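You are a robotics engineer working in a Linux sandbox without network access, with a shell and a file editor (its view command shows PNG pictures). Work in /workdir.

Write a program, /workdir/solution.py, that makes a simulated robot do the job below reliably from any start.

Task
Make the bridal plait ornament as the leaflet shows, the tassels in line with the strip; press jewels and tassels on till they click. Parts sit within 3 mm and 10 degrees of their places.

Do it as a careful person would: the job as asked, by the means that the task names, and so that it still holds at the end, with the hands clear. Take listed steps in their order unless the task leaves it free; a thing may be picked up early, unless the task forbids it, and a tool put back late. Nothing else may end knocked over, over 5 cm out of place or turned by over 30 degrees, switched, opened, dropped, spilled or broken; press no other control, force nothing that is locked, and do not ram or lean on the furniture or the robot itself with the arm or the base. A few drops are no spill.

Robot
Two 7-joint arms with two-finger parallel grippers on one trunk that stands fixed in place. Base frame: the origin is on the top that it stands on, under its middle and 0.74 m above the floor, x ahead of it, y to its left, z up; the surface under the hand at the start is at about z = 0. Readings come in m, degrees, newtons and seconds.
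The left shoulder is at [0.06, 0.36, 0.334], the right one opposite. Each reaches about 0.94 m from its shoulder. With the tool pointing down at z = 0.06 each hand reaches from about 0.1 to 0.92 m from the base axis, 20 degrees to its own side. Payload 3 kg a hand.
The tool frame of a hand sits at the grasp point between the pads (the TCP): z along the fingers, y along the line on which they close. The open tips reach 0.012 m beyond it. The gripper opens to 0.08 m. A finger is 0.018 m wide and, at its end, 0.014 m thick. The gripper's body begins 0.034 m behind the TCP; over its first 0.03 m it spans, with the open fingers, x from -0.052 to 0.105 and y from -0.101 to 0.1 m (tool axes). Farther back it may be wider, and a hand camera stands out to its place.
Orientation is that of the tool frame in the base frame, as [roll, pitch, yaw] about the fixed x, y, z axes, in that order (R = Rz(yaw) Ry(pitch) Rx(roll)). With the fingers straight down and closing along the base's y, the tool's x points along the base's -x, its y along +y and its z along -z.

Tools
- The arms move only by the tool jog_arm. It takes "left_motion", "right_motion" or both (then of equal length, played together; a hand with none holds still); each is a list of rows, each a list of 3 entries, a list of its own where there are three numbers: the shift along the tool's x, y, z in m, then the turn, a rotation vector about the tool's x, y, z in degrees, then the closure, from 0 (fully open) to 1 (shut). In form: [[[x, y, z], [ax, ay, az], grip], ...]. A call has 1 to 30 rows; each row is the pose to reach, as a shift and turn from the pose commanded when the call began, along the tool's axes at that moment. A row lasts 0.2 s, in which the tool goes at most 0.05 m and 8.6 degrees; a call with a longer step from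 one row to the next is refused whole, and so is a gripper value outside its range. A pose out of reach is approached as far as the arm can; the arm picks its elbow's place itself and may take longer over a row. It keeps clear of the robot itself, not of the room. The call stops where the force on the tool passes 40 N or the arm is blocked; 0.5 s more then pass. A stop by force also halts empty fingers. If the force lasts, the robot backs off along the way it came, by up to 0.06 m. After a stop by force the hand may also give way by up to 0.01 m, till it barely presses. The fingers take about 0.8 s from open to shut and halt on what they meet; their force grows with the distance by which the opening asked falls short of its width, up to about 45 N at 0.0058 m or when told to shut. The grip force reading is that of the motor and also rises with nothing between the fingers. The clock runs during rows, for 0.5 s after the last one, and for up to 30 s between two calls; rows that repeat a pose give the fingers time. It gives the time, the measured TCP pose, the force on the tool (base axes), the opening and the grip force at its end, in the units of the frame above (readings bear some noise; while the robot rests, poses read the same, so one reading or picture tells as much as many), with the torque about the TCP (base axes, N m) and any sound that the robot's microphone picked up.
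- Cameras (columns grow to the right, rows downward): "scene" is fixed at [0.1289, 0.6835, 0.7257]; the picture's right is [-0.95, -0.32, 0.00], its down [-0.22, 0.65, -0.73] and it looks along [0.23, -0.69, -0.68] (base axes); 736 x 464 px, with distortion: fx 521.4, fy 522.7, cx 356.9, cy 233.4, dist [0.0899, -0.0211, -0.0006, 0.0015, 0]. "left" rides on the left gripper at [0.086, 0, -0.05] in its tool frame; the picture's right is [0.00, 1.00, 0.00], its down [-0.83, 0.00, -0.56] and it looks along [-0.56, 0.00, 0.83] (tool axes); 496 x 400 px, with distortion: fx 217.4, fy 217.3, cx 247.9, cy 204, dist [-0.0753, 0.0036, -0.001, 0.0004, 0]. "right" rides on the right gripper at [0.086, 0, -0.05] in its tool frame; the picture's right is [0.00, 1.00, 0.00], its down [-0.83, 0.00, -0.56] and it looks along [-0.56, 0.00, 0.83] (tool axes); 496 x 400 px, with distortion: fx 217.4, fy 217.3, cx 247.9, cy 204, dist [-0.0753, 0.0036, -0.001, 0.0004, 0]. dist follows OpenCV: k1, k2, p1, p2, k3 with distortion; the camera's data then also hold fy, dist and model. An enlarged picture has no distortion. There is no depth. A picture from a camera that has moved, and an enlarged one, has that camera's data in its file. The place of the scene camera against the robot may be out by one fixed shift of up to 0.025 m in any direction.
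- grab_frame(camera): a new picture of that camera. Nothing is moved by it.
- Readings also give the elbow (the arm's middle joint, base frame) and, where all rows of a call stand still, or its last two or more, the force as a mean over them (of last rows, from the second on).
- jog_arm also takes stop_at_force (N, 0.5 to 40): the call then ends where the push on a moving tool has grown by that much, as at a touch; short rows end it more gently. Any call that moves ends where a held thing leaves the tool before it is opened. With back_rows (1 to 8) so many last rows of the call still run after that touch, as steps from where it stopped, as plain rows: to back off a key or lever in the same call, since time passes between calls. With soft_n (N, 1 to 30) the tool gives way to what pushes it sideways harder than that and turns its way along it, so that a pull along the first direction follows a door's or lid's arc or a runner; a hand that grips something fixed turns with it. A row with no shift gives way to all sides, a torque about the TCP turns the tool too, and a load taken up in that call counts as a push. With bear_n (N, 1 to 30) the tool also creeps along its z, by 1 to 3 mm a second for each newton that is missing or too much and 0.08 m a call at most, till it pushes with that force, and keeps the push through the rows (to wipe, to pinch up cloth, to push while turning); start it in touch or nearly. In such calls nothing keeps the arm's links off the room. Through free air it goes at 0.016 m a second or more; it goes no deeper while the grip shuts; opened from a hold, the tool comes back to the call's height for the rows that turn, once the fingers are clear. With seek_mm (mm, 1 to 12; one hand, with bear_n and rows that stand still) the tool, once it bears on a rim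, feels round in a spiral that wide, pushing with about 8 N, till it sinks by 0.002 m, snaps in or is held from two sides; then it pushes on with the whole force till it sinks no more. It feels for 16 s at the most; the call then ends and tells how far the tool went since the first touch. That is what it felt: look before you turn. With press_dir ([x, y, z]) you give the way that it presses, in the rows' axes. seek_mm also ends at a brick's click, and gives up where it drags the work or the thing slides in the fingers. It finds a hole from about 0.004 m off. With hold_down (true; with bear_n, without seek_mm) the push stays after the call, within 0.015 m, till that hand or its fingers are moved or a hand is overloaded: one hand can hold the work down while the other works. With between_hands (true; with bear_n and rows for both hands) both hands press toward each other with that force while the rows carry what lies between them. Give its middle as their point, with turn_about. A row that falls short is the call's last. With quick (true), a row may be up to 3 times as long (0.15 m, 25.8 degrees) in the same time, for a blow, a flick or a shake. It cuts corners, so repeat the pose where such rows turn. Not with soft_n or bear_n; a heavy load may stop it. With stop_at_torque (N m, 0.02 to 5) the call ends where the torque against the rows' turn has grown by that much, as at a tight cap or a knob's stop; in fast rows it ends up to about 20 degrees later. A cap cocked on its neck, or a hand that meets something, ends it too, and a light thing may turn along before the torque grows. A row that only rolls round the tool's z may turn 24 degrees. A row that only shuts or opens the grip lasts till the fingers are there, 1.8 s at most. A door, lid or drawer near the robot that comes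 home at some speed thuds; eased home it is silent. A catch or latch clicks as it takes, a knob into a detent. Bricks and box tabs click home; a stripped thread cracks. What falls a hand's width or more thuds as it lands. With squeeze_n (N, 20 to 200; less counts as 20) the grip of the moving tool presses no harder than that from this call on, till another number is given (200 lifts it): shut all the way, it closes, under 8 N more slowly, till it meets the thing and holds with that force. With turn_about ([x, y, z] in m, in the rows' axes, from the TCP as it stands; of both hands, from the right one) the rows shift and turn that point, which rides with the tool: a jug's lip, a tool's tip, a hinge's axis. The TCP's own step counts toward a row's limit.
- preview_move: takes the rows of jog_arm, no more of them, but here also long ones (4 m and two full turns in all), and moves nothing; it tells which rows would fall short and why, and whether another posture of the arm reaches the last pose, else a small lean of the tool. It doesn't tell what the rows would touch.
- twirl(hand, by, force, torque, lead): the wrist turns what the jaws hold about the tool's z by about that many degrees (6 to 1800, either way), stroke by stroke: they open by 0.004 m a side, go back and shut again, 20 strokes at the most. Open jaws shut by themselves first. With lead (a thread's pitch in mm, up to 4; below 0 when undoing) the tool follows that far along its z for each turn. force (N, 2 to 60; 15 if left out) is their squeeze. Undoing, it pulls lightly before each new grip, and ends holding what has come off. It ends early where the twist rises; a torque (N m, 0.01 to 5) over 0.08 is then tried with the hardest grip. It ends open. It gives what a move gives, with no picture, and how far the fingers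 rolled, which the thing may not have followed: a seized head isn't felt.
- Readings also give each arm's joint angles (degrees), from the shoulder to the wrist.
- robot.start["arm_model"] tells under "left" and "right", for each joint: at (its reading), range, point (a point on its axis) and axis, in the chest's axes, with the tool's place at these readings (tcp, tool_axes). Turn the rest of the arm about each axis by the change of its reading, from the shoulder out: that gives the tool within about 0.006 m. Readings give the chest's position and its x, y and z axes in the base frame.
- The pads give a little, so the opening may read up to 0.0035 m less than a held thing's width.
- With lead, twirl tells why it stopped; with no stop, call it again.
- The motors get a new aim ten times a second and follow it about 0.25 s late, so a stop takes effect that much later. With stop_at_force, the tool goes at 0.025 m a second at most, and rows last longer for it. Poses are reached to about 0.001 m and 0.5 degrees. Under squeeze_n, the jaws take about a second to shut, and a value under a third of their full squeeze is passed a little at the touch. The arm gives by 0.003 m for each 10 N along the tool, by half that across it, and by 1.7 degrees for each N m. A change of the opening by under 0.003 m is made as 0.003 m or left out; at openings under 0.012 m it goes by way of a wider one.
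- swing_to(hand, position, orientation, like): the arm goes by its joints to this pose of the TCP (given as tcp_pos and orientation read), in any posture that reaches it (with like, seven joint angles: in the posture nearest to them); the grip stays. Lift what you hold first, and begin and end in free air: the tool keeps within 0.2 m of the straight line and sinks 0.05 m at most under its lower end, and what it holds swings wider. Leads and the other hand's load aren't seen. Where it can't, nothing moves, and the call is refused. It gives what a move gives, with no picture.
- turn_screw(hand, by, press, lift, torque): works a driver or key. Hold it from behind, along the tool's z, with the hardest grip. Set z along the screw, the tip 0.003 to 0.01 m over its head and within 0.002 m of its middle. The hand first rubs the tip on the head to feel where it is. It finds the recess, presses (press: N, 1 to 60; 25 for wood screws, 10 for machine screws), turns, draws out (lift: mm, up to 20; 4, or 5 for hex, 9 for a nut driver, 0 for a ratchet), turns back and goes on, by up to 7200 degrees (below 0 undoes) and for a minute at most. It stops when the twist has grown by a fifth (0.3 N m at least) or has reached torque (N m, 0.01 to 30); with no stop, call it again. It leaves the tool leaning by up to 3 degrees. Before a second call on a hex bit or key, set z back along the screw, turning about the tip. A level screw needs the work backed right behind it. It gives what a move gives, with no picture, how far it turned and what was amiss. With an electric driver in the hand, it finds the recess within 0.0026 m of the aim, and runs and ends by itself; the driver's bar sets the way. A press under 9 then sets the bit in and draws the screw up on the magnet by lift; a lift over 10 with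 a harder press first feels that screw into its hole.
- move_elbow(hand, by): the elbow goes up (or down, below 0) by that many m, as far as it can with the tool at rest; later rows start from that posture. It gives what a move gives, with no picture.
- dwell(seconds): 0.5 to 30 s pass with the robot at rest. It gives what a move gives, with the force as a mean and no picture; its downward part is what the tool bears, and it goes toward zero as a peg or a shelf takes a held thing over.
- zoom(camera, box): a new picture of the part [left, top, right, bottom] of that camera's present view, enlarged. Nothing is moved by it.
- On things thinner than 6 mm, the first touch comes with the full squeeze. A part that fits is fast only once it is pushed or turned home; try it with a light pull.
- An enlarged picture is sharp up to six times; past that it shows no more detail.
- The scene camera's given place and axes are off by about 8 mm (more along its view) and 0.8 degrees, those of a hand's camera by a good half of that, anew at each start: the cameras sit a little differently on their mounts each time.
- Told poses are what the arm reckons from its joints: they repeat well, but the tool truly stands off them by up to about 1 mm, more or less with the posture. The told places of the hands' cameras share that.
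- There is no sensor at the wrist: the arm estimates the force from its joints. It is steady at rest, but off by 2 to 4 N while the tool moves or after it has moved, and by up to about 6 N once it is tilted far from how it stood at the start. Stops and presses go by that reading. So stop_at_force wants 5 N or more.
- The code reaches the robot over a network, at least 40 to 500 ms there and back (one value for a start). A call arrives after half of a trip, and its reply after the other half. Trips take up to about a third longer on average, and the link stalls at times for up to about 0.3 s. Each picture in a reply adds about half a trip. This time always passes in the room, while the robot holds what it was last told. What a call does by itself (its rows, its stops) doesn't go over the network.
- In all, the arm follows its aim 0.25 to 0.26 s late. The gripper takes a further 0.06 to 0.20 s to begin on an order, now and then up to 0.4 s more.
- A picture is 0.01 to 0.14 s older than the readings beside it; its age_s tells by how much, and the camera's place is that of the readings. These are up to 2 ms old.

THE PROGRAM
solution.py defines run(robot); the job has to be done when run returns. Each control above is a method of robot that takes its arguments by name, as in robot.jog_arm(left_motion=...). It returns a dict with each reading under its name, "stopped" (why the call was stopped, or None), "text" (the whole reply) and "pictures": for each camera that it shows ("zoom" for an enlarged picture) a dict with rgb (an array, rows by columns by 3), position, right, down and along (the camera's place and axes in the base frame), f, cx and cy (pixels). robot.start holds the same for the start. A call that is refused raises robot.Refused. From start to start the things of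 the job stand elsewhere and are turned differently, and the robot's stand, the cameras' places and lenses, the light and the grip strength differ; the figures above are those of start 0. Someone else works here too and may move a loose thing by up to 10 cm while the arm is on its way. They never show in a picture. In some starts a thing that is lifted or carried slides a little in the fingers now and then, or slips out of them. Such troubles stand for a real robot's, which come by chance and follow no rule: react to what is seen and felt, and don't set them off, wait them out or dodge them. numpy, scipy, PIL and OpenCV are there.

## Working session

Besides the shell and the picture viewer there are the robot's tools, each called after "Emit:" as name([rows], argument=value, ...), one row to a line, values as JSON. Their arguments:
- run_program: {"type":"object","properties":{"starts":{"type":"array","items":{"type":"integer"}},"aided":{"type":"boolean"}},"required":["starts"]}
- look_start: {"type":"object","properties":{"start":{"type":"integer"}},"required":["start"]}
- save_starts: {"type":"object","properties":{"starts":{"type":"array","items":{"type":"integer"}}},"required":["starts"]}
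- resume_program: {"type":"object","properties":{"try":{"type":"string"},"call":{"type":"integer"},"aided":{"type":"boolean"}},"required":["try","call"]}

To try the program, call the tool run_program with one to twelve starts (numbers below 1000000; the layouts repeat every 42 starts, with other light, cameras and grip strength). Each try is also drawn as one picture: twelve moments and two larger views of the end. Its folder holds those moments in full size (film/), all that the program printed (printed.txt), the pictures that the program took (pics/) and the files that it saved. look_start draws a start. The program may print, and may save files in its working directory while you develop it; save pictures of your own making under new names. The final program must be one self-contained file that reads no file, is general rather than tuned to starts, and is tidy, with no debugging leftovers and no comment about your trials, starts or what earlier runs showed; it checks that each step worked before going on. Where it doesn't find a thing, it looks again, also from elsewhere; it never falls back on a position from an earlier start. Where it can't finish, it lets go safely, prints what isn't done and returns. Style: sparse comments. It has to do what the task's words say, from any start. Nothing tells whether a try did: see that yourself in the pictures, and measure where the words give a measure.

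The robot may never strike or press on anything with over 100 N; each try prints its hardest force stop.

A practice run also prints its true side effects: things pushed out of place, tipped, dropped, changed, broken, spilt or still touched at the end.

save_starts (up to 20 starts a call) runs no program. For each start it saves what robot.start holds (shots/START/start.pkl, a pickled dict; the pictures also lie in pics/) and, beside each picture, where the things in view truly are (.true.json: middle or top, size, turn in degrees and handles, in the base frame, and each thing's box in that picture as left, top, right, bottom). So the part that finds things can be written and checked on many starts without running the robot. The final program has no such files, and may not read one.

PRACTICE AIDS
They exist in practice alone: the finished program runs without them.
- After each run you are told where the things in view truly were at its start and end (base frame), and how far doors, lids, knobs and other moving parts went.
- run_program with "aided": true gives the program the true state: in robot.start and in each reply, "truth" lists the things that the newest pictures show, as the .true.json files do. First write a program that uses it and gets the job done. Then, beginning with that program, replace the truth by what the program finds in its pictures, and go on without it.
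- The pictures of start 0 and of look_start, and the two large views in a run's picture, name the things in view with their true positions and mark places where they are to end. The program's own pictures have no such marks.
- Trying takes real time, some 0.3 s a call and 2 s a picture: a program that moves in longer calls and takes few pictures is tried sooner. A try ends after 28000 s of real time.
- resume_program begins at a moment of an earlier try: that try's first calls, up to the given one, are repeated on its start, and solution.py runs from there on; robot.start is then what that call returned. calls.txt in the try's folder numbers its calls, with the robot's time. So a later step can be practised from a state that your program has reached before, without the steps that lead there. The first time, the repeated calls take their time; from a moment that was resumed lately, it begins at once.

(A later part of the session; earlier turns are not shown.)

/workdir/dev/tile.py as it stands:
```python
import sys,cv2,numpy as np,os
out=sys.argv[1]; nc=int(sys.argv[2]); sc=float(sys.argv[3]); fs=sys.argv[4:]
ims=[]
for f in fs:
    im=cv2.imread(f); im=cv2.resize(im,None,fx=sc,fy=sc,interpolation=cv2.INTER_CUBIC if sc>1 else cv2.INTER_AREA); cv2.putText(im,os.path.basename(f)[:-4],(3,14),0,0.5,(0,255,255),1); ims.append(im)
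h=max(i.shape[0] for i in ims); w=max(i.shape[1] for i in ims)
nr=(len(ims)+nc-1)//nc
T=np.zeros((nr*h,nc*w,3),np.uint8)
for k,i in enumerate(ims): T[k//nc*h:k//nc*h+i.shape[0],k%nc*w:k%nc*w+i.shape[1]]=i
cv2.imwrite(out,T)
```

Emit:
run_program(starts=[1])

```text
start 1: the program ran to its end; ended at 41 s after 34 calls; force stops 0; side effects: none; picture: runs/006_start1/film.png
truly, at the start (base frame, m): large bud wreath middle [0.448, 0.087, 0.028], turned -90.0 degrees; large bud wreath middle [0.448, 0.342, 0.028], turned -59.0 degrees; medium bud wreath middle [0.448, -0.083, 0.028], turned -28.0 degrees; medium bud wreath middle [0.448, 0.257, 0.028], turned 3.0 degrees; small bud wreath middle [0.448, 0.002, 0.028], turned 34.0 degrees; small bud wreath middle [0.448, 0.172, 0.028], turned 65.0 degrees; jewel middle [0.272, -0.252, 0.019], turned -52.0 degrees; jewel middle [0.226, 0.174, 0.019], turned 157.0 degrees; jewel middle [0.185, -0.261, 0.007], turned -36.0 degrees; jewel middle [0.392, -0.232, 0.019], turned -170.0 degrees; jewel middle [0.458, -0.142, 0.019], turned 14.0 degrees; jewel middle [0.255, 0.1, 0.019], turned -157.0 degrees; tassel middle [0.32, 0.317, 0.022], turned -156.0 degrees; tassel middle [0.363, 0.266, 0.022], turned 178.0 degrees; tassel middle [0.322, 0.365, 0.022], turned 180.0 degrees; plait ornament leaflet middle [0.617, 0.052, 0.133], turned -91.0 degrees
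truly, at the end (base frame, m): large bud wreath middle [0.448, 0.087, 0.028], turned -90.0 degrees; large bud wreath middle [0.448, 0.342, 0.028], turned -59.0 degrees; medium bud wreath middle [0.448, -0.083, 0.028], turned -28.0 degrees; medium bud wreath middle [0.448, 0.257, 0.028], turned 3.0 degrees; small bud wreath middle [0.448, 0.002, 0.028], turned 34.0 degrees; small bud wreath middle [0.448, 0.172, 0.028], turned 65.0 degrees; jewel middle [0.226, 0.174, 0.019], turned 157.0 degrees; jewel middle [0.185, -0.261, 0.007], turned -36.0 degrees; jewel middle [0.458, -0.142, 0.019], turned 14.0 degrees; jewel middle [0.255, 0.1, 0.019], turned -157.0 degrees; tassel middle [0.32, 0.317, 0.022], turned -156.0 degrees; tassel middle [0.363, 0.266, 0.022], turned 178.0 degrees; tassel middle [0.322, 0.365, 0.022], turned 180.0 degrees; plait board middle [0.353, 0.072, 0.013], turned -90.0 degrees; plait strip middle [0.353, 0.01, 0.025], turned -90.0 degrees; plait ornament leaflet middle [0.617, 0.052, 0.133], turned -91.0 degrees
ch': '', 'pictures': {}}
0.6949498653411865 time_s: 38.1
left_tcp_pos: [0.42, 0.3002, 0.3]
left_orientation: [179.9, -0.2, 179.9]
left_wrist_force: [-0.5, -0.5, 2.5]
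left_moment: [0.09, -0.1, -0.09]
left_width: 0.0797
left_grip_force: 0.1
left_joint angles: [-11.4, -32.2, 20.3, 153.3, 12.4, 58.2, -0.7]
left_elbow: [-0.0348, 0.312, 0.6429]
right_tcp_pos: [0.2498, 0.1388, 0.2096]
right_orientation: [179.9, -0.2, -63.0]
right_wrist_force: [1.2, 0.3, -0.5]
right_moment: [-0.04, 0.15, 0.18]
right_width: 0.0801
right_grip_force: 0.0
right_joint angles: [73.7, 7.2, -4.6, 129.1, 0.7, 44.0, -48.3]
right_elbow: [0.1, -0.2461, 0.637]
right hand out of reach, approached as far as the arm can: row 1
chest position: [0.0, 0.0001, 0.3341]
chest axes: [[1.0, 0.0, 0.0], [0.0, 1.0, 0.0], [0.0, 0.0, 1.0]]
0.7961130142211914 time_s: 39.3
left_tcp_pos: [0.42, 0.3002, 0.3]
left_orientation: [179.9, -0.2, 179.9]
left_wrist_force: [-0.4, -0.6, 2.4]
left_mean force: [-0.49, -0.65, 2.52]
left_moment: [0.1, -0.09, -0.09]
left_width: 0.0797
left_grip_force: 0.0
left_joint angles: [-11.4, -32.2, 20.3, 153.3, 12.4, 58.2, -0.7]
left_elbow: [-0.0348, 0.312, 0.6429]
right_tcp_pos: [0.2498, 0.1388, 0.2096]
right_orientation: [179.9, -0.2, -63.0]
right_wrist_force: [1.3, 0.4, -0.5]
right_mean force: [1.29, 0.35, -0.47]
right_moment: [-0.04, 0.17, 0.19]
right_width: 0.0801
right_grip_force: 0.0
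right_joint angles: [73.7, 7.2, -4.6, 129.1, 0.7, 44.0, -48.3]
right_elbow: [0.1, -0.2461, 0.637]
chest position: [0.0, 0.0001, 0.3341]
chest axes: [[1.0, 0.0, 0.0], [0.0, 1.0, 0.0], [0.0, 0.0, 1.0]]
-20 is not a number from 0 to 496
3.60 times; it has an f, cx and cy of its own {'position': array([0.2889, 0.0621, 0.2611]), 'right': array([-0.8913, -0.4534,  0.0025]), 'down': array([-0.3747,  0.7396,  0.559 ]), 'along': array([-0.2554,  0.4973, -0.8291]), 'f': 782.9, 'cx': 1064.6, 'cy': 866.8, 'age_s': 0.036} (394, 496, 3)
11.97 times; it has an f, cx and cy of its own {'position': array([0.2889, 0.0621, 0.2611]), 'right': array([-0.8913, -0.4534,  0.0025]), 'down': array([-0.3746,  0.7396,  0.559 ]), 'along': array([-0.2553,  0.4973, -0.8292]), 'f': 2601.9, 'cx': 703.2, 'cy': 148.7, 'age_s': 0.05} (394, 496, 3)
0.76 times; it has an f, cx and cy of its own {'position': array([0.2889, 0.0621, 0.2611]), 'right': array([-0.8913, -0.4534,  0.0025]), 'down': array([-0.3746,  0.7396,  0.559 ]), 'along': array([-0.2554,  0.4973, -0.8291]), 'f': 166.1, 'cx': 248.9, 'cy': 200.1, 'age_s': 0.021} (394, 496, 3)
```

```bash
cd /workdir/runs/006_start1; cut -c1-900 printed.txt | head -17;  python3 ../../dev/tile.py /workdir/dev/t.png 4 1.0 g0.png g0z.png g1.png g1z.png g2z.png g3z.png f1z.png f2z.png post0.png post1.png post2.png f1.png
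```

```text
left go [0.4985 0.2325 0.297 ] err [ 0.  -0.1  0.4] [ 0.  -0.1  0. ] F [-0.5 -0.1  1.3] w 0.0801 0.0 None 1.1 0.71 [-12.2, -14.9, 27.5, 138.6, 8.4, 54.9, 9.8]
right go [ 0.57   -0.1915  0.3872] err [-0.4  0.  -0.1] [0. 0. 0.] F [ 0.3 -0.5 -0.9] w 0.0801 0.1 None 2.2 0.73 [13.7, -3.9, 4.5, 115.0, 0.3, 69.0, 18.0]
left go [0.38 0.12 0.3 ] err [ 0.  -0.7 -0.3] [0. 0. 0.] F [ 0.3 -0.7  1.5] w 0.0801 0.1 None 4.1 1.19 [0.3, -28.7, 35.3, 147.5, 19.1, 58.0, 21.8]
right go [ 0.38 -0.15  0.3 ] err [-0.8 -0.6 -0.4] [-0.  -0.2 -0. ] F [ 1.6 -1.  -0.6] w 0.0801 0.1 None 6.0 1.42 [20.8, -27.8, 12.2, 151.1, 6.7, 56.2, 27.9]
left go [0.33 0.1  0.08] err [ 0.2 -0.1 -0.1] [-0.1 -0.   0.1] F [ 0.1 -1.5  2. ] w 0.0801 0.0 None 8.0 1.68 [-1.1, 8.3, 40.0, 159.4, -21.1, 15.2, 59.0]
right go [ 0.33 -0.06  0.22] err [-0.3 -0.5 -0.4] [-0.03  0.2  -0.27] F [1.1 1.  0.1] w 0.0801 0.1 None 11.2 2.35 [64.3, -20.4, -18.5, 163.6, 31.6, 20.6, -72.7]
left go [0.33 0.1  0.06] err [ 0.4  0.  -0.5] [-0.1  0.2  0.3] F [-0.3 -0.8  1.9] w 0.0801 0.0 None 15.1 2.45 [-12.7, 17.6, 45.8, 155.9, -48.4, 17.2, -11.4]
left go [0.33 0.1  0.06] err [ 0.4 -0.1 -0.5] [-0.1  0.2  0. ] F [-0.3 -0.9  1.8] w 0.0 30.7 None 18.6 1.97 [-12.6, 17.6, 45.8, 155.9, -48.3, 17.1, -11.2]
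left go [0.33 0.1  0.06] err [ 0.  -0.5 -0.4] [ 0.3  0.1 -0.4] F [ 1.3 -0.7  1.9] w 0.0 30.7 None 22.2 2.32 [7.8, 12.8, 29.1, 158.1, -29.2, 12.1, 65.3]
left go [0.33 0.1  0.06] err [ 0.1 -0.5 -0.5] [ 0.3  0.1 -0.1] F [ 1.4 -0.8  2. ] w 0.024 0.1 None 25.7 1.72 [7.7, 12.8, 29.1, 158.1, -29.3, 12.1, 65.1]
left go [0.42 0.3  0.3 ] err [-0.1  0.6  0.3] [-0.   0.3  0.1] F [-0.7 -0.2  1.8] w 0.0797 0.0 None 28.6 1.94 [-11.4, -32.2, 20.2, 153.2, 12.5, 58.3, -0.9]
right go [0.33 0.   0.3 ] err [-0.2 -0.4 -0.5] [-0.2 -0.1 -0.1] F [ 1.  -0.2 -0.5] w 0.0801 0.0 None 31.2 1.66 [62.7, -14.6, -9.4, 139.5, -2.8, 55.1, -94.8]
right go [0.33 0.15 0.2 ] err [ -0.3 -15.1  10.1] [-0.2   0.09  3.  ] F [ 0.6 -0.1  0.5] w 0.0801 0.0 None 33.3 1.22 [66.3, 11.5, -4.9, 122.9, 1.1, 45.7, -116.3]
right go [0.25 0.15 0.2 ] err [ -0.3 -10.4   9.8] [-0.11  0.2   3.1 ] F [ 1.4 -0.6 -0.7] w 0.0801 0.1 None 36.1 1.75 [73.8, 7.3, -4.6, 128.9, 0.7, 44.1, -48.1]
0.6705362796783447 {'stopped': None, 'text': 'right hand would fall short: row 2, 3 (row 2: the arm would meet the other arm; short by 0.359 m and 0.0 degrees; another posture of the arm reaches the last pose)', 'right hand would fall short': 'row 2, 3 (row 2: the arm would meet the other arm; short by 0.359 m and 0.0 degrees; another posture of the arm reaches the last pose)', 'pictures': {}}
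0.19463706016540527 {'stopped': None, 'text': 'every row is in reach', 'every row is in reach': '', 'pictures': {}}
0.6949498653411865 time_s: 38.1
```

View /workdir/dev/t.png

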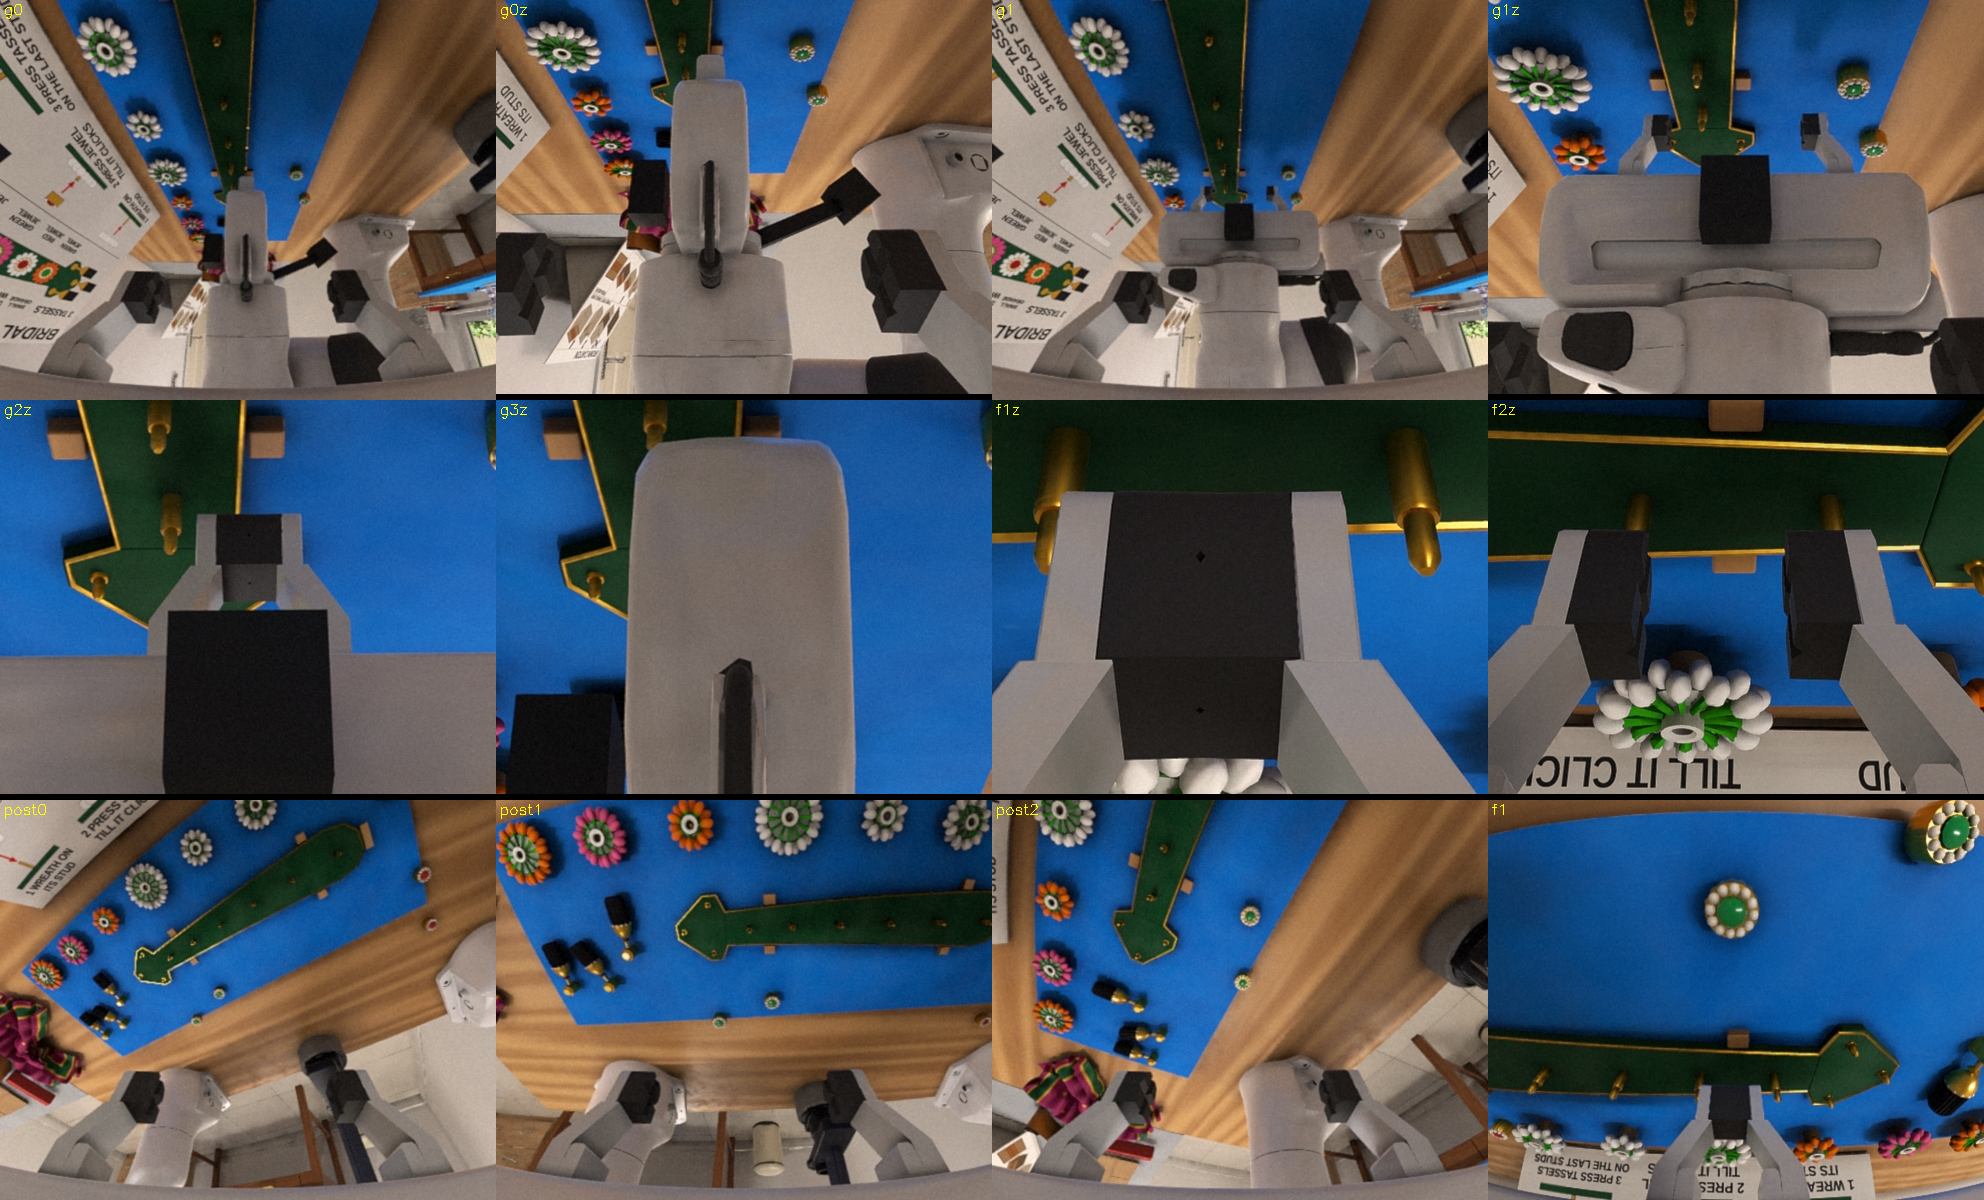

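```bash
cd /workdir/runs/006_start1; python3 - <<'E'
import pickle,numpy as np,cv2
def ray(c,u,v): 
    return c['along']+c['right']*(u-c['cx'])/c['f']+c['down']*(v-c['cy'])/c['f']
def hit(c,u,v,ax,val):
    r=ray(c,u,v); return c['position']+r*(val-c['position'][ax])/r[ax]
c=pickle.load(open('g0z.pkl','rb'))
T=np.array([0.33,0.1,0.08])
for n,(u,v),y in [('box far bottom',(635-496,161),0.012),('box near bottom',(630-496,180),-0.012),('box near top',(629-496,226),-0.012),('cam',(862-496,169),0.015),('cam',(880-496,195),-0.015),('cam',(845-496,222),-0.015),('cam',(826-496,196),-0.015),('hand l',(672-496,100),-0.1),('hand r',(745-496,100),-0.1),('hand l top',(669-496,240),-0.1),('hand r',(746-496,240),-0.1),('fl',(638-496,290),0),('fl',(785-496,290),0)]:
    print(n,((hit(c,u,v,1,0.1+y)-T)*1000).round())
im=cv2.imread('g0z.png')[130:280,110:400]; cv2.imwrite('/workdir/dev/t.png',cv2.resize((255*(im/255.)**0.5).astype(np.uint8),None,fx=3,fy=3,interpolation=cv2.INTER_CUBIC))
E
```

```text
box far bottom [57. 12. 34.]
box near bottom [ 54. -12.  58.]
box near top [ 51. -12.  87.]
cam [-110.   15.   39.]
cam [-106.  -15.   68.]
cam [-81. -15.  85.]
cam [-72. -15.  69.]
hand l [  19. -100.   51.]
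hand r [ -15. -100.   51.]
hand l top [  17. -100.  115.]
hand r [ -13. -100.  115.]
fl [ 44.  -0. 122.]
fl [-43.  -0. 122.]
```

View /workdir/dev/t.png

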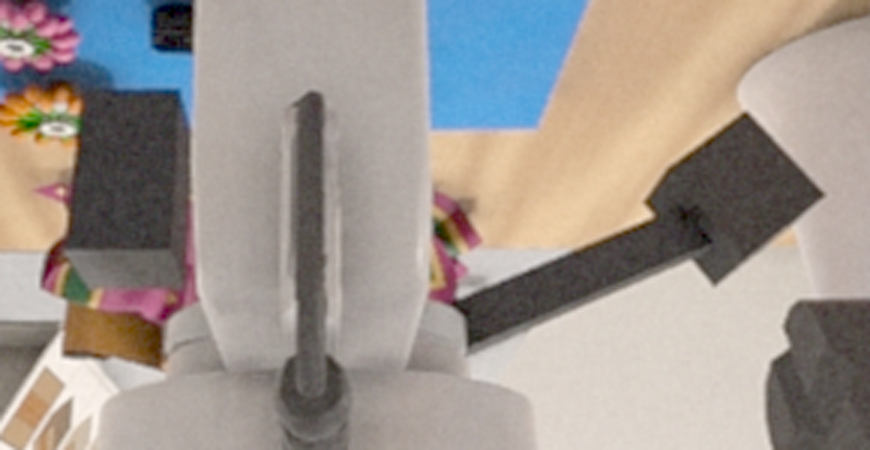

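```bash
cd /workdir; mkdir -p src; cat > src/a_geom.py <<'E'
import cv2
import numpy as np
from scipy import ndimage
from scipy.optimize import least_squares
from scipy.spatial.transform import Rotation

MM = 0.001
UP = np.array([0.0, 0.0, 1.0])


# ---------------------------------------------------------------- geometry

def unit(v):
    return v / (np.linalg.norm(v, axis=-1, keepdims=True) + 1e-12)


def wrap(angle):
    return (angle + 180) % 360 - 180


def bearing(v):
    return np.degrees(np.arctan2(v[1], v[0]))


def level(angle):
    return np.array([np.cos(np.radians(angle)), np.sin(np.radians(angle)), 0.0])


def apart(a, b):
    return np.hypot(a[0] - b[0], a[1] - b[1])


def at_height(p, z):
    return np.array([p[0], p[1], z])


def turn(vector):
    return Rotation.from_rotvec(vector, degrees=True).as_matrix()


def tool_axes(heading, tilt=0.0):
    """Fingers down with the camera toward `heading`; a positive tilt raises the camera."""
    c, s = np.cos(np.radians(tilt)), np.sin(np.radians(tilt))
    x, z = level(heading) * c + UP * s, level(heading) * s - UP * c
    return np.column_stack([x, level(heading - 90), z])


class View:
    """An enlarged hand picture with the camera's mounting error taken out."""

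    def __init__(self, picture, mount):
        self.rgb = picture.get("rgb")
        self.f, self.centre = picture["f"], np.array([picture["cx"], picture["cy"]])
        self.told_axes = np.column_stack([picture[k] for k in ("right", "down", "along")])
        self.told_place = np.array(picture["position"])
        self.remount(mount)

    def remount(self, mount):
        self.place = self.told_place + self.told_axes @ mount[:3]
        self.axes = self.told_axes @ turn(mount[3:])

    def project(self, points):
        q = (points - self.place) @ self.axes
        return self.centre + self.f * q[..., :2] / np.maximum(q[..., 2:], 1e-3)

    def scale(self, point):
        return self.f / ((point - self.place) @ self.axes[:, 2])

    def hit(self, pixel, z):
        ray = self.axes @ np.append((pixel - self.centre) / self.f, 1)
        return self.place + ray * (z - self.place[2]) / ray[2]

E
cat > src/c_arm.py <<'E'

# ---------------------------------------------------------------- arms

CAMERA_PLACE = np.array([0.086, 0.0, -0.05])
CAMERA_AXES = np.array([[0, -0.827, -0.562], [1, 0, 0], [0, -0.562, 0.827]])
TRAVEL_Z = 0.085


class Setback(Exception):
    """A step did not work; the job looks again and retries."""


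class Arm:
    def __init__(self, robot, name):
        self.robot, self.name = robot, name
        self.side = 1 if name == "left" else -1
        self.shoulder = np.add(robot.start["chest position"], robot.start["arm_model"][name]["point"][0])
        self.lens = robot.start["pictures"][name]
        self.mount = np.zeros(6)
        self.closure = 0.0
        self.parked = False
        self.read(robot.start)

    def read(self, reply):
        self.reply = reply
        self.place = np.array(reply[self.name + "_tcp_pos"])
        self.axes = Rotation.from_euler("xyz", reply[self.name + "_orientation"], degrees=True).as_matrix()
        self.width = reply[self.name + "_width"]
        self.force = np.array(reply[self.name + "_wrist_force"])

    def polar(self, place, axes):
        """Radius, azimuth and height about the shoulder, then wrist roll and tilt."""
        azimuth = bearing(place - self.shoulder)
        roll = wrap(self.side * (bearing(axes[:, 1]) - 90 - azimuth) + 45) - 45
        tilt = np.degrees(np.arctan2(axes[2, 0], -axes[2, 2]))
        return np.array([apart(place, self.shoulder), azimuth, place[2], roll, tilt])

    def route(self, poses, step=0.04, swing=7.0):
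        """Poses from here through `poses`, on arcs about the shoulder and within the wrist's roll."""
        out, last = [], self.polar(self.place, self.axes)
        for pose in poses:
            goal = self.polar(*pose)
            d = goal - last
            length = np.linalg.norm([d[0], np.radians(d[1]) * max(goal[0], last[0]), d[2]])
            angle = np.hypot(d[1] + self.side * d[3], d[4])
            for share in np.linspace(0, 1, int(max(length / step, angle / swing)) + 2)[1:]:
                radius, azimuth, z, roll, tilt = last + share * d
                out.append((at_height(self.shoulder + radius * level(azimuth), z),
                            tool_axes(180 + azimuth + self.side * roll, tilt)))
            last = goal
        return out

    def rows(self, poses):
        return {self.name + "_motion": [
            [((place - self.place) @ self.axes).tolist(),
             Rotation.from_matrix(self.axes.T @ axes).as_rotvec(degrees=True).tolist(), self.closure]
            for place, axes in poses]}

    def jog(self, poses, **options):
        self.parked = False
        self.read(self.robot.jog_arm(**self.rows(poses), **options))
        return self.reply["stopped"]

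    def move(self, *poses, step=0.04):
        path = self.route(poses, step)
        for first in range(0, len(path), 30):
            if self.jog(path[first:first + 30]):
                raise Setback(self.reply["stopped"])
            if np.linalg.norm(self.place - path[first:first + 30][-1][0]) > 6 * MM:
                raise Setback(f"the {self.name} arm fell short")

    def over(self, place, axes):
        """Way points that rise, cross above everything on the table and come down to the pose."""
        way = [(place, axes)]
        if place[2] < TRAVEL_Z:
            way.insert(0, (at_height(place, TRAVEL_Z), axes))
        if self.place[2] < TRAVEL_Z - 5 * MM:
            way.insert(0, (at_height(self.place, TRAVEL_Z), self.axes))
        elif self.place[2] > 0.3 > place[2]:
            way.insert(0, (at_height(place, 0.3), axes))
        return way

    def travel(self, place, axes):
        self.move(*self.over(place, axes))

    def reaches(self, *poses):
        path = self.route(self.over(*poses[0]) + list(poses[1:]), 0.25, 60)
        try:
            return "fall short" not in self.robot.preview_move(**self.rows(path[:30]))["text"]
        except self.robot.Refused:
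            return False

    def strain(self, place, axes):
        """How awkward a pose is for this arm: 0 is easy, infinite is out of range."""
        wrist = place - 0.21 * axes[:, 2]
        radius, _, _, roll, _ = self.polar(wrist, axes)
        if not (0.345 < radius < 0.785 and -198 < roll < 108):
            return np.inf
        return (max(0.42 - radius, radius - 0.72, 0) / 0.05) ** 2 + (max(abs(roll + 45) - 120, 0) / 30) ** 2

    def park(self):
        if not self.parked:
            rest = at_height(self.shoulder + [0.47, 0, 0], 0.5)
            self.move((at_height(self.place, max(self.place[2], 0.33)), self.axes), (rest, tool_axes(180)))
            self.parked = True

    def camera(self):
        axes = self.axes @ CAMERA_AXES
        told = dict(position=self.place + self.axes @ CAMERA_PLACE,
                    right=axes[:, 0], down=axes[:, 1], along=axes[:, 2])
        return View({**self.lens, **told}, self.mount)

    def zoom(self, box):
        picture = self.robot.zoom(camera=self.name, box=[int(v) for v in box])["pictures"]["zoom"]
        return View(picture, self.mount)

    def look(self, point, radius):
        """An enlarged picture of what lies within `radius` of the point."""
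        camera = self.camera()
        ring = point + radius * np.array([level(a) for a in range(0, 360, 45)]) @ camera.axes.T
        ideal = (camera.project(ring) - camera.centre) / camera.f
        r2 = np.minimum((ideal ** 2).sum(1, keepdims=True), 3)
        pixels = camera.centre + camera.f * ideal * (1 + self.lens["dist"][0] * r2 + self.lens["dist"][1] * r2 ** 2)
        size = np.array(self.lens["rgb"].shape[1::-1])
        low = np.clip(pixels.min(0), 0, size - 30)
        return self.zoom([*low, *np.clip(pixels.max(0), low + 30, size)])

E
cat > dev/collect.py <<'E'

import pickle,time
def box_points(x,y,z,step):
    g=np.stack(np.meshgrid(*[np.linspace(a,b,int(abs(b-a)/step)+2) for a,b in (x,y,z)]),-1).reshape(-1,3)
    return g*MM
HAND=np.vstack([box_points((-20,20),(-102,102),(-100,-34),25),box_points((-52,-20),(-25,25),(-85,-50),25),box_points((72,110),(-22,22),(-80,-42),25),box_points((-65,30),(-65,65),(-140,-110),40),
   [at_height(0.048*level(a),z) for a in range(0,360,30) for z in (-.15,-.2,-.25,-.29)]])
def room_ok(arm,p,R,X0):
    P=HAND@R.T+p
    for y in (.36,-.36):
        if (np.hypot(P[:,0]-.06,P[:,1]-y)<0.09).any(): return False
        if (np.sqrt((P[:,0]-.06)**2+np.maximum(abs(P[:,1]-y)-.07,0)**2+(P[:,2]-.334)**2)<0.085).any(): return False
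    if (np.hypot(P[:,0]+.03,P[:,1])<0.09).any(): return False
    if ((P[:,0]>X0[0]+0.13+0.36*P[:,2])&(abs(P[:,1]-X0[1]-0.06)<0.25)).any(): return False
    if (P[:,1]<X0[1]-0.54).any(): return False
    return True
def run(robot):
    arms=[Arm(robot,'left'),Arm(robot,'right')]
    D={'survey':[],'cal':{'left':[],'right':[]},'parts':[],'fing':{}}; T={}
    oz=robot.zoom; last={}
    class Rb:
        def __getattr__(s,k): return getattr(robot,k)
        def zoom(s,**k):
            d=oz(**k); last['p']=dict(d['pictures']['zoom'])
            for t in d.get('truth',[]) if not isinstance(d.get('truth'),dict) else d['truth']['things']: T[(t['name'],tuple(np.round(t['centre'],2)))]=t
            return d
    for a in arms: a.robot=Rb()
    for a in arms: a.park()
    for a in arms:
        a.move((np.array([0.38,0.2*a.side,0.34]),tool_axes(180,20)))
        for u in (40,170,300):
            for v in (0,140):
                a.zoom([u,v,u+156,v+140]); D['survey'].append((a.name,last['p']))
    for a in arms: a.park()
    W=np.array([t['centre'] for t in T.values() if 'wreath' in t['name']])
    X0=np.array([W[0,0]-0.095,W[:,1].max()-0.332,0.03]); D['X0']=X0
    things=[t for t in T.values() if t['name'] in('jewel','tassel') or 'wreath' in t['name']]
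    D['truth']=list(T.values())
    print(len(things),X0)
    for a in arms:
        tgt=X0+[0,0,0.005]; tgt[1]=-0.07*a.side if X0[1]>-0.1 else -0.07*a.side-0.07
        az=bearing(tgt-a.shoulder)
        for roll,tilt,xt,zt in ((60,0,.03,.09),(0,0,0.0,.06),(0,25,.06,.10),(-60,0,.06,.09),(-120,0,.0,.09),(-170,0,.03,.09),(-170,20,.03,.06)):
            R=tool_axes(180+az+a.side*roll,tilt); p=tgt-R@[xt,0,zt]
            if not room_ok(a,p,R,X0): print('skip cal',roll); continue
            try: a.travel(p,R)
            except Setback as e: print(e); continue
            print(a.name,roll,tilt,a.reply[a.name+'_joint angles'],((a.place-p)*1000).round(1))
            for dy in (-.06,0,.06):
                a.look(tgt+[0,dy,0],0.035); D['cal'][a.name].append((last['p'],a.place,a.axes))
        a.closure=1; a.jog([(a.place,a.axes)]*6); a.look(a.place,0.018); D['fing'][a.name]=(last['p'],a.place,a.axes); a.closure=0
        for t in sorted(things,key=lambda t:-a.side*t['centre'][1]):
            P=np.array(t['centre'])
            mine=(P[1]*a.side<0) if P[0]<0.39 or abs(P[1])<0.2 else (P[1]*a.side>0)
            if not mine: continue
            c=[]
            for h in range(0,360,15):
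                for tilt in (0,15,30,-15):
                    R=tool_axes(h,tilt); ps=[(P-R@o,R) for o in ([.06,0,.075],[0,0,.06])]
                    s=max(a.strain(*q) for q in ps)+abs(tilt)/10+abs(a.polar(*ps[0])[3]-a.polar(a.place,a.axes)[3])/200
                    if s<50 and all(room_ok(a,*q,X0) for q in ps): c.append((s,h,tilt,ps))
            c.sort(key=lambda k:k[0])
            for s,h,tilt,ps in c[:8]:
                if a.reaches(*ps): break
                print('  no reach',h,tilt)
            else: print('NO VIEW',t); continue
            vs=[]
            try:
                for i,q in enumerate(ps):
                    a.travel(*q) if i==0 else a.move(q)
                    a.look(P,0.026 if t['name']=='jewel' else 0.045); vs.append(last['p'])
            except Setback as e: print(e); continue
            print(a.name,t['name'],P,h,tilt,round(s,2),a.reply[a.name+'_joint angles'],a.reply[a.name+'_elbow'])
            D['parts'].append((t,a.name,vs))
        a.travel(np.array([0.3,0,0.2]),tool_axes(-30*a.side,-10))
        D['post'+a.name]=dict(robot.grab_frame(camera=a.name)['pictures'][a.name])
        a.park(); print(a.reply[a.name+'_joint angles'])
    pickle.dump(D,open('data.pkl','wb'))
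E
cat src/a_geom.py src/c_arm.py dev/collect.py > solution.py
```

```text
(no output)
```

Emit:
run_program(starts=[6,9], aided=true)

```text
start 6: the program crashed; ended at 156 s after 168 calls; force stops 0; side effects: none; picture: runs/007_start6/film.png
truly, at the start (base frame, m): large bud wreath middle [0.398, 0.037, 0.028], turned -90.0 degrees; large bud wreath middle [0.398, 0.292, 0.028], turned -59.0 degrees; medium bud wreath middle [0.398, -0.133, 0.028], turned -28.0 degrees; medium bud wreath middle [0.398, 0.207, 0.028], turned 3.0 degrees; small bud wreath middle [0.398, -0.048, 0.028], turned 34.0 degrees; small bud wreath middle [0.398, 0.122, 0.028], turned 65.0 degrees; jewel middle [0.14, -0.138, 0.007], turned -60.0 degrees; jewel middle [0.18, 0.062, 0.019], turned -109.0 degrees; jewel middle [0.134, -0.091, 0.007], turned 23.0 degrees; jewel middle [0.14, -0.222, 0.007], turned 146.0 degrees; jewel middle [0.116, 0.171, 0.007], turned 11.0 degrees; jewel middle [0.212, -0.343, 0.007], turned 114.0 degrees; tassel middle [0.252, 0.314, 0.022], turned 75.0 degrees; tassel middle [0.131, 0.127, 0.01], turned -141.0 degrees; tassel middle [0.32, 0.253, 0.022], turned -90.0 degrees; plait ornament leaflet middle [0.562, 0.041, 0.133], turned -89.0 degrees
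truly, at the end (base frame, m): large bud wreath middle [0.398, 0.037, 0.028], turned -90.0 degrees; large bud wreath middle [0.398, 0.292, 0.028], turned -59.0 degrees; medium bud wreath middle [0.398, -0.133, 0.028], turned -28.0 degrees; medium bud wreath middle [0.398, 0.207, 0.028], turned 3.0 degrees; small bud wreath middle [0.398, -0.048, 0.028], turned 34.0 degrees; small bud wreath middle [0.398, 0.122, 0.028], turned 65.0 degrees; jewel middle [0.14, -0.138, 0.007], turned -60.0 degrees; jewel middle [0.18, 0.062, 0.019], turned -109.0 degrees; jewel middle [0.134, -0.091, 0.007], turned 23.0 degrees; jewel middle [0.14, -0.222, 0.007], turned 146.0 degrees; jewel middle [0.116, 0.171, 0.007], turned 11.0 degrees; jewel middle [0.212, -0.343, 0.007], turned 114.0 degrees; tassel middle [0.252, 0.314, 0.022], turned 75.0 degrees; tassel middle [0.131, 0.127, 0.01], turned -141.0 degrees; tassel middle [0.32, 0.253, 0.022], turned -90.0 degrees; plait ornament leaflet middle [0.562, 0.041, 0.133], turned -89.0 degrees
-16.7, 30.3, 100.3] [0.2229, 0.1629, 0.5372]
left jewel [ 0.212 -0.343  0.007] 195 30 3.16 [38.7, 63.8, 42.2, 79.9, -10.2, 51.3, 84.9] [0.268, 0.123, 0.4192]
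[-112.4, 30.9, 128.5, 110.5, -23.8, 89.6, 20.5]
right 60 0 [30.6, 15.5, 26.0, 135.2, -13.0, 31.2, 66.7] [0.1 2.  1.3]
right 0 0 [23.9, 20.1, 33.8, 137.3, -23.9, 28.1, 16.6] [0.6 0.2 0.4]
right 0 25 [35.3, 43.6, 30.4, 93.7, -20.2, 74.6, 12.6] [ 0.5 -0.5 -0.2]
right -60 0 [17.7, 23.9, 46.9, 130.9, -30.1, 36.0, -33.2] [-0.   0.2  0.2]
right -120 0 [-1.9, 24.9, 59.4, 136.7, -38.2, 35.9, -93.2] [-0.4  0.1 -0.4]
right -170 0 [-14.0, 29.0, 70.6, 141.0, -46.9, 38.9, -136.8] [0.8 0.3 0.1]
right -170 20 [8.3, 21.8, 41.8, 144.9, -98.9, 12.7, -88.0] [-0.9  0.3  0.3]
right large bud wreath [0.398 0.037 0.028] 15 15 1.64 [5.2, 25.6, 40.7, 136.3, -69.0, 24.6, -89.7] [0.2468, -0.289, 0.5922]
right jewel [0.18  0.062 0.019] 15 0 0.19 [9.8, 27.0, 56.5, 144.8, -49.7, 29.4, -86.0] [0.23, -0.2611, 0.595]
right small bud wreath [0.398 0.122 0.028] 0 15 1.51 [19.2, 33.9, 38.1, 121.1, -60.6, 37.0, -77.6] [0.2609, -0.2361, 0.5602]
right tassel [0.131 0.127 0.01 ] 255 0 0.65 [42.8, 25.0, 34.6, 136.9, -33.8, 25.7, 30.6] [0.172, -0.1929, 0.5921]
  no reach 195 0
  no reach 180 0
right jewel [0.116 0.171 0.007] 45 0 0.72 [26.0, 44.4, 55.6, 125.2, -58.1, 42.9, -103.2] [0.2589, -0.187, 0.5266]
  no reach 30 0
  no reach 45 0
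  no reach 15 0
  no reach 0 0
the right arm fell short
  no reach 75 0
  no reach 195 0
  no reach 210 0
  no reach 270 0
  no reach 225 0
  no reach 255 0
  no reach 240 0
  no reach 90 0
NO VIEW {'name': 'tassel', 'centre': [0.252, 0.314, 0.022], 'size': [0.069, 0.02, 0.021], 'yaw': 75.0, 'tilt': 1, 'foot_top_z': [0.011, 0.033]}
Traceback (most recent call last):
  File "solution.py", line 276, in run
    a.park(); print(a.reply[a.name+'_joint angles'])
    ~~~~~~^^
  File "solution.py", line 176, in park
    self.move((at_height(self.place, max(self.place[2], 0.33)), self.axes), (rest, tool_axes(180)))
    ~~~~~~~~~^^^^^^^^^^^^^^^^^^^^^^^^^^^^^^^^^^^^^^^^^^^^^^^^^^^^^^^^^^^^^^^^^^^^^^^^^^^^^^^^^^^^^^
  File "solution.py", line 140, in move
    raise Setback(self.reply["stopped"])
<run_path>.Setback: stopped in row 18 (right hand): the arm was blocked; the commanded pose is now the measured one

start 9: the program crashed; ended at 212 s after 167 calls; force stops 0; side effects: none; picture: runs/007_start9/film.png
truly, at the start (base frame, m): large bud wreath middle [0.448, 0.087, 0.028], turned -90.0 degrees; large bud wreath middle [0.448, 0.342, 0.028], turned -59.0 degrees; medium bud wreath middle [0.448, -0.083, 0.028], turned -28.0 degrees; medium bud wreath middle [0.448, 0.257, 0.028], turned 3.0 degrees; small bud wreath middle [0.448, 0.002, 0.028], turned 34.0 degrees; small bud wreath middle [0.448, 0.172, 0.028], turned 65.0 degrees; jewel middle [0.204, -0.13, 0.01], turned 85.0 degrees; jewel middle [0.202, 0.08, 0.007], turned -164.0 degrees; jewel middle [0.243, -0.243, 0.019], turned 27.0 degrees; jewel middle [0.165, -0.229, 0.007], turned -174.0 degrees; jewel middle [0.271, 0.188, 0.019], turned -75.0 degrees; jewel middle [0.246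, 0.126, 0.019], turned 176.0 degrees; tassel middle [0.217, 0.249, 0.017], turned -38.0 degrees; tassel middle [0.162, -0.028, 0.01], turned -98.0 degrees; tassel middle [0.267, 0.342, 0.022], turned 88.0 degrees; plait ornament leaflet middle [0.602, 0.052, 0.133], turned -92.0 degrees
truly, at the end (base frame, m): large bud wreath middle [0.448, 0.087, 0.028], turned -90.0 degrees; large bud wreath middle [0.448, 0.342, 0.028], turned -59.0 degrees; medium bud wreath middle [0.448, -0.083, 0.028], turned -28.0 degrees; medium bud wreath middle [0.448, 0.257, 0.028], turned 3.0 degrees; small bud wreath middle [0.448, 0.002, 0.028], turned 34.0 degrees; small bud wreath middle [0.448, 0.172, 0.028], turned 65.0 degrees; jewel middle [0.204, -0.13, 0.01], turned 85.0 degrees; jewel middle [0.202, 0.08, 0.007], turned -164.0 degrees; jewel middle [0.243, -0.243, 0.019], turned 27.0 degrees; jewel middle [0.165, -0.229, 0.007], turned -174.0 degrees; jewel middle [0.271, 0.188, 0.019], turned -75.0 degrees; jewel middle [0.246, 0.126, 0.019], turned 176.0 degrees; tassel middle [0.217, 0.249, 0.017], turned -38.0 degrees; tassel middle [0.162, -0.028, 0.01], turned -98.0 degrees; tassel middle [0.267, 0.342, 0.022], turned 88.0 degrees; plait strip middle [0.353, 0.01, 0.025], turned -90.0 degrees
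0 0.05 [22.3, 57.0, 57.9, 104.3, -59.7, 55.7, -132.9] [0.3008, 0.1859, 0.4698]
[-119.2, 26.9, 132.2, 110.7, -19.8, 88.2, 17.0]
right 60 0 [29.6, 19.0, 22.6, 129.8, -13.8, 33.2, 67.1] [ 1.7  0.4 -1.4]
right 0 0 [22.3, 22.9, 31.2, 132.3, -24.1, 30.0, 16.9] [ 0.5 -0.4  0.5]
right 0 25 [33.7, 47.6, 28.3, 85.5, -19.5, 78.0, 11.4] [ 0.5 -0.1 -0.3]
right -60 0 [16.7, 27.1, 43.9, 125.5, -30.9, 38.4, -33.6] [-1.2 -0.3 -0.8]
right -120 0 [-2.1, 27.7, 55.9, 131.5, -38.4, 38.3, -93.4] [ 0.2 -0.2  0.7]
right -170 0 [-13.5, 31.7, 66.7, 136.1, -47.8, 40.9, -136.3] [-0.4  0.2 -0.7]
right -170 20 [3.2, 25.2, 43.1, 141.4, -93.7, 15.2, -93.8] [0.2 0.3 0.9]
right small bud wreath [0.448 0.002 0.028] 15 15 1.61 [-2.8, 27.2, 41.3, 135.1, -69.7, 23.5, -97.0] [0.2621, -0.315, 0.5872]
right jewel [0.202 0.08  0.007] 45 0 0.05 [8.6, 34.8, 56.1, 139.0, -57.5, 34.3, -113.1] [0.265, -0.2599, 0.567]
right large bud wreath [0.448 0.087 0.028] 30 15 1.53 [3.1, 36.3, 43.6, 124.3, -68.2, 28.1, -111.1] [0.2921, -0.2911, 0.5531]
right jewel [0.246 0.126 0.019] 45 0 0.04 [9.8, 39.8, 55.8, 128.8, -54.4, 40.3, -119.9] [0.2831, -0.2524, 0.5468]
right small bud wreath [0.448 0.172 0.028] 30 15 1.52 [13.8, 43.9, 42.2, 110.9, -64.4, 34.7, -111.9] [0.3021, -0.243, 0.519]
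right jewel [0.271 0.188 0.019] 45 0 0.01 [17.7, 46.6, 52.5, 115.2, -53.0, 46.1, -122.7] [0.292, -0.217, 0.5149]
  no reach 75 0
  no reach 210 0
  no reach 195 0
  no reach 180 0
right tassel [0.217 0.249 0.017] 90 0 1.27 [25.2, 56.0, 56.6, 104.9, -58.4, 54.3, -160.9] [0.2911, -0.1749, 0.473]
  no reach 75 0
right tassel [0.267 0.342 0.022] 90 0 1.22 [38.2, 66.6, 53.1, 76.0, -54.6, 64.1, -172.2] [0.2629, -0.1171, 0.4141]
Traceback (most recent call last):
  File "solution.py", line 276, in run
    a.park(); print(a.reply[a.name+'_joint angles'])
    ~~~~~~^^
  File "solution.py", line 176, in park
    self.move((at_height(self.place, max(self.place[2], 0.33)), self.axes), (rest, tool_axes(180)))
    ~~~~~~~~~^^^^^^^^^^^^^^^^^^^^^^^^^^^^^^^^^^^^^^^^^^^^^^^^^^^^^^^^^^^^^^^^^^^^^^^^^^^^^^^^^^^^^^
  File "solution.py", line 140, in move
    raise Setback(self.reply["stopped"])
<run_path>.Setback: stopped in row 8 (right hand): the arm was blocked (upper arm on something outside); the commanded pose is now the measured one
```

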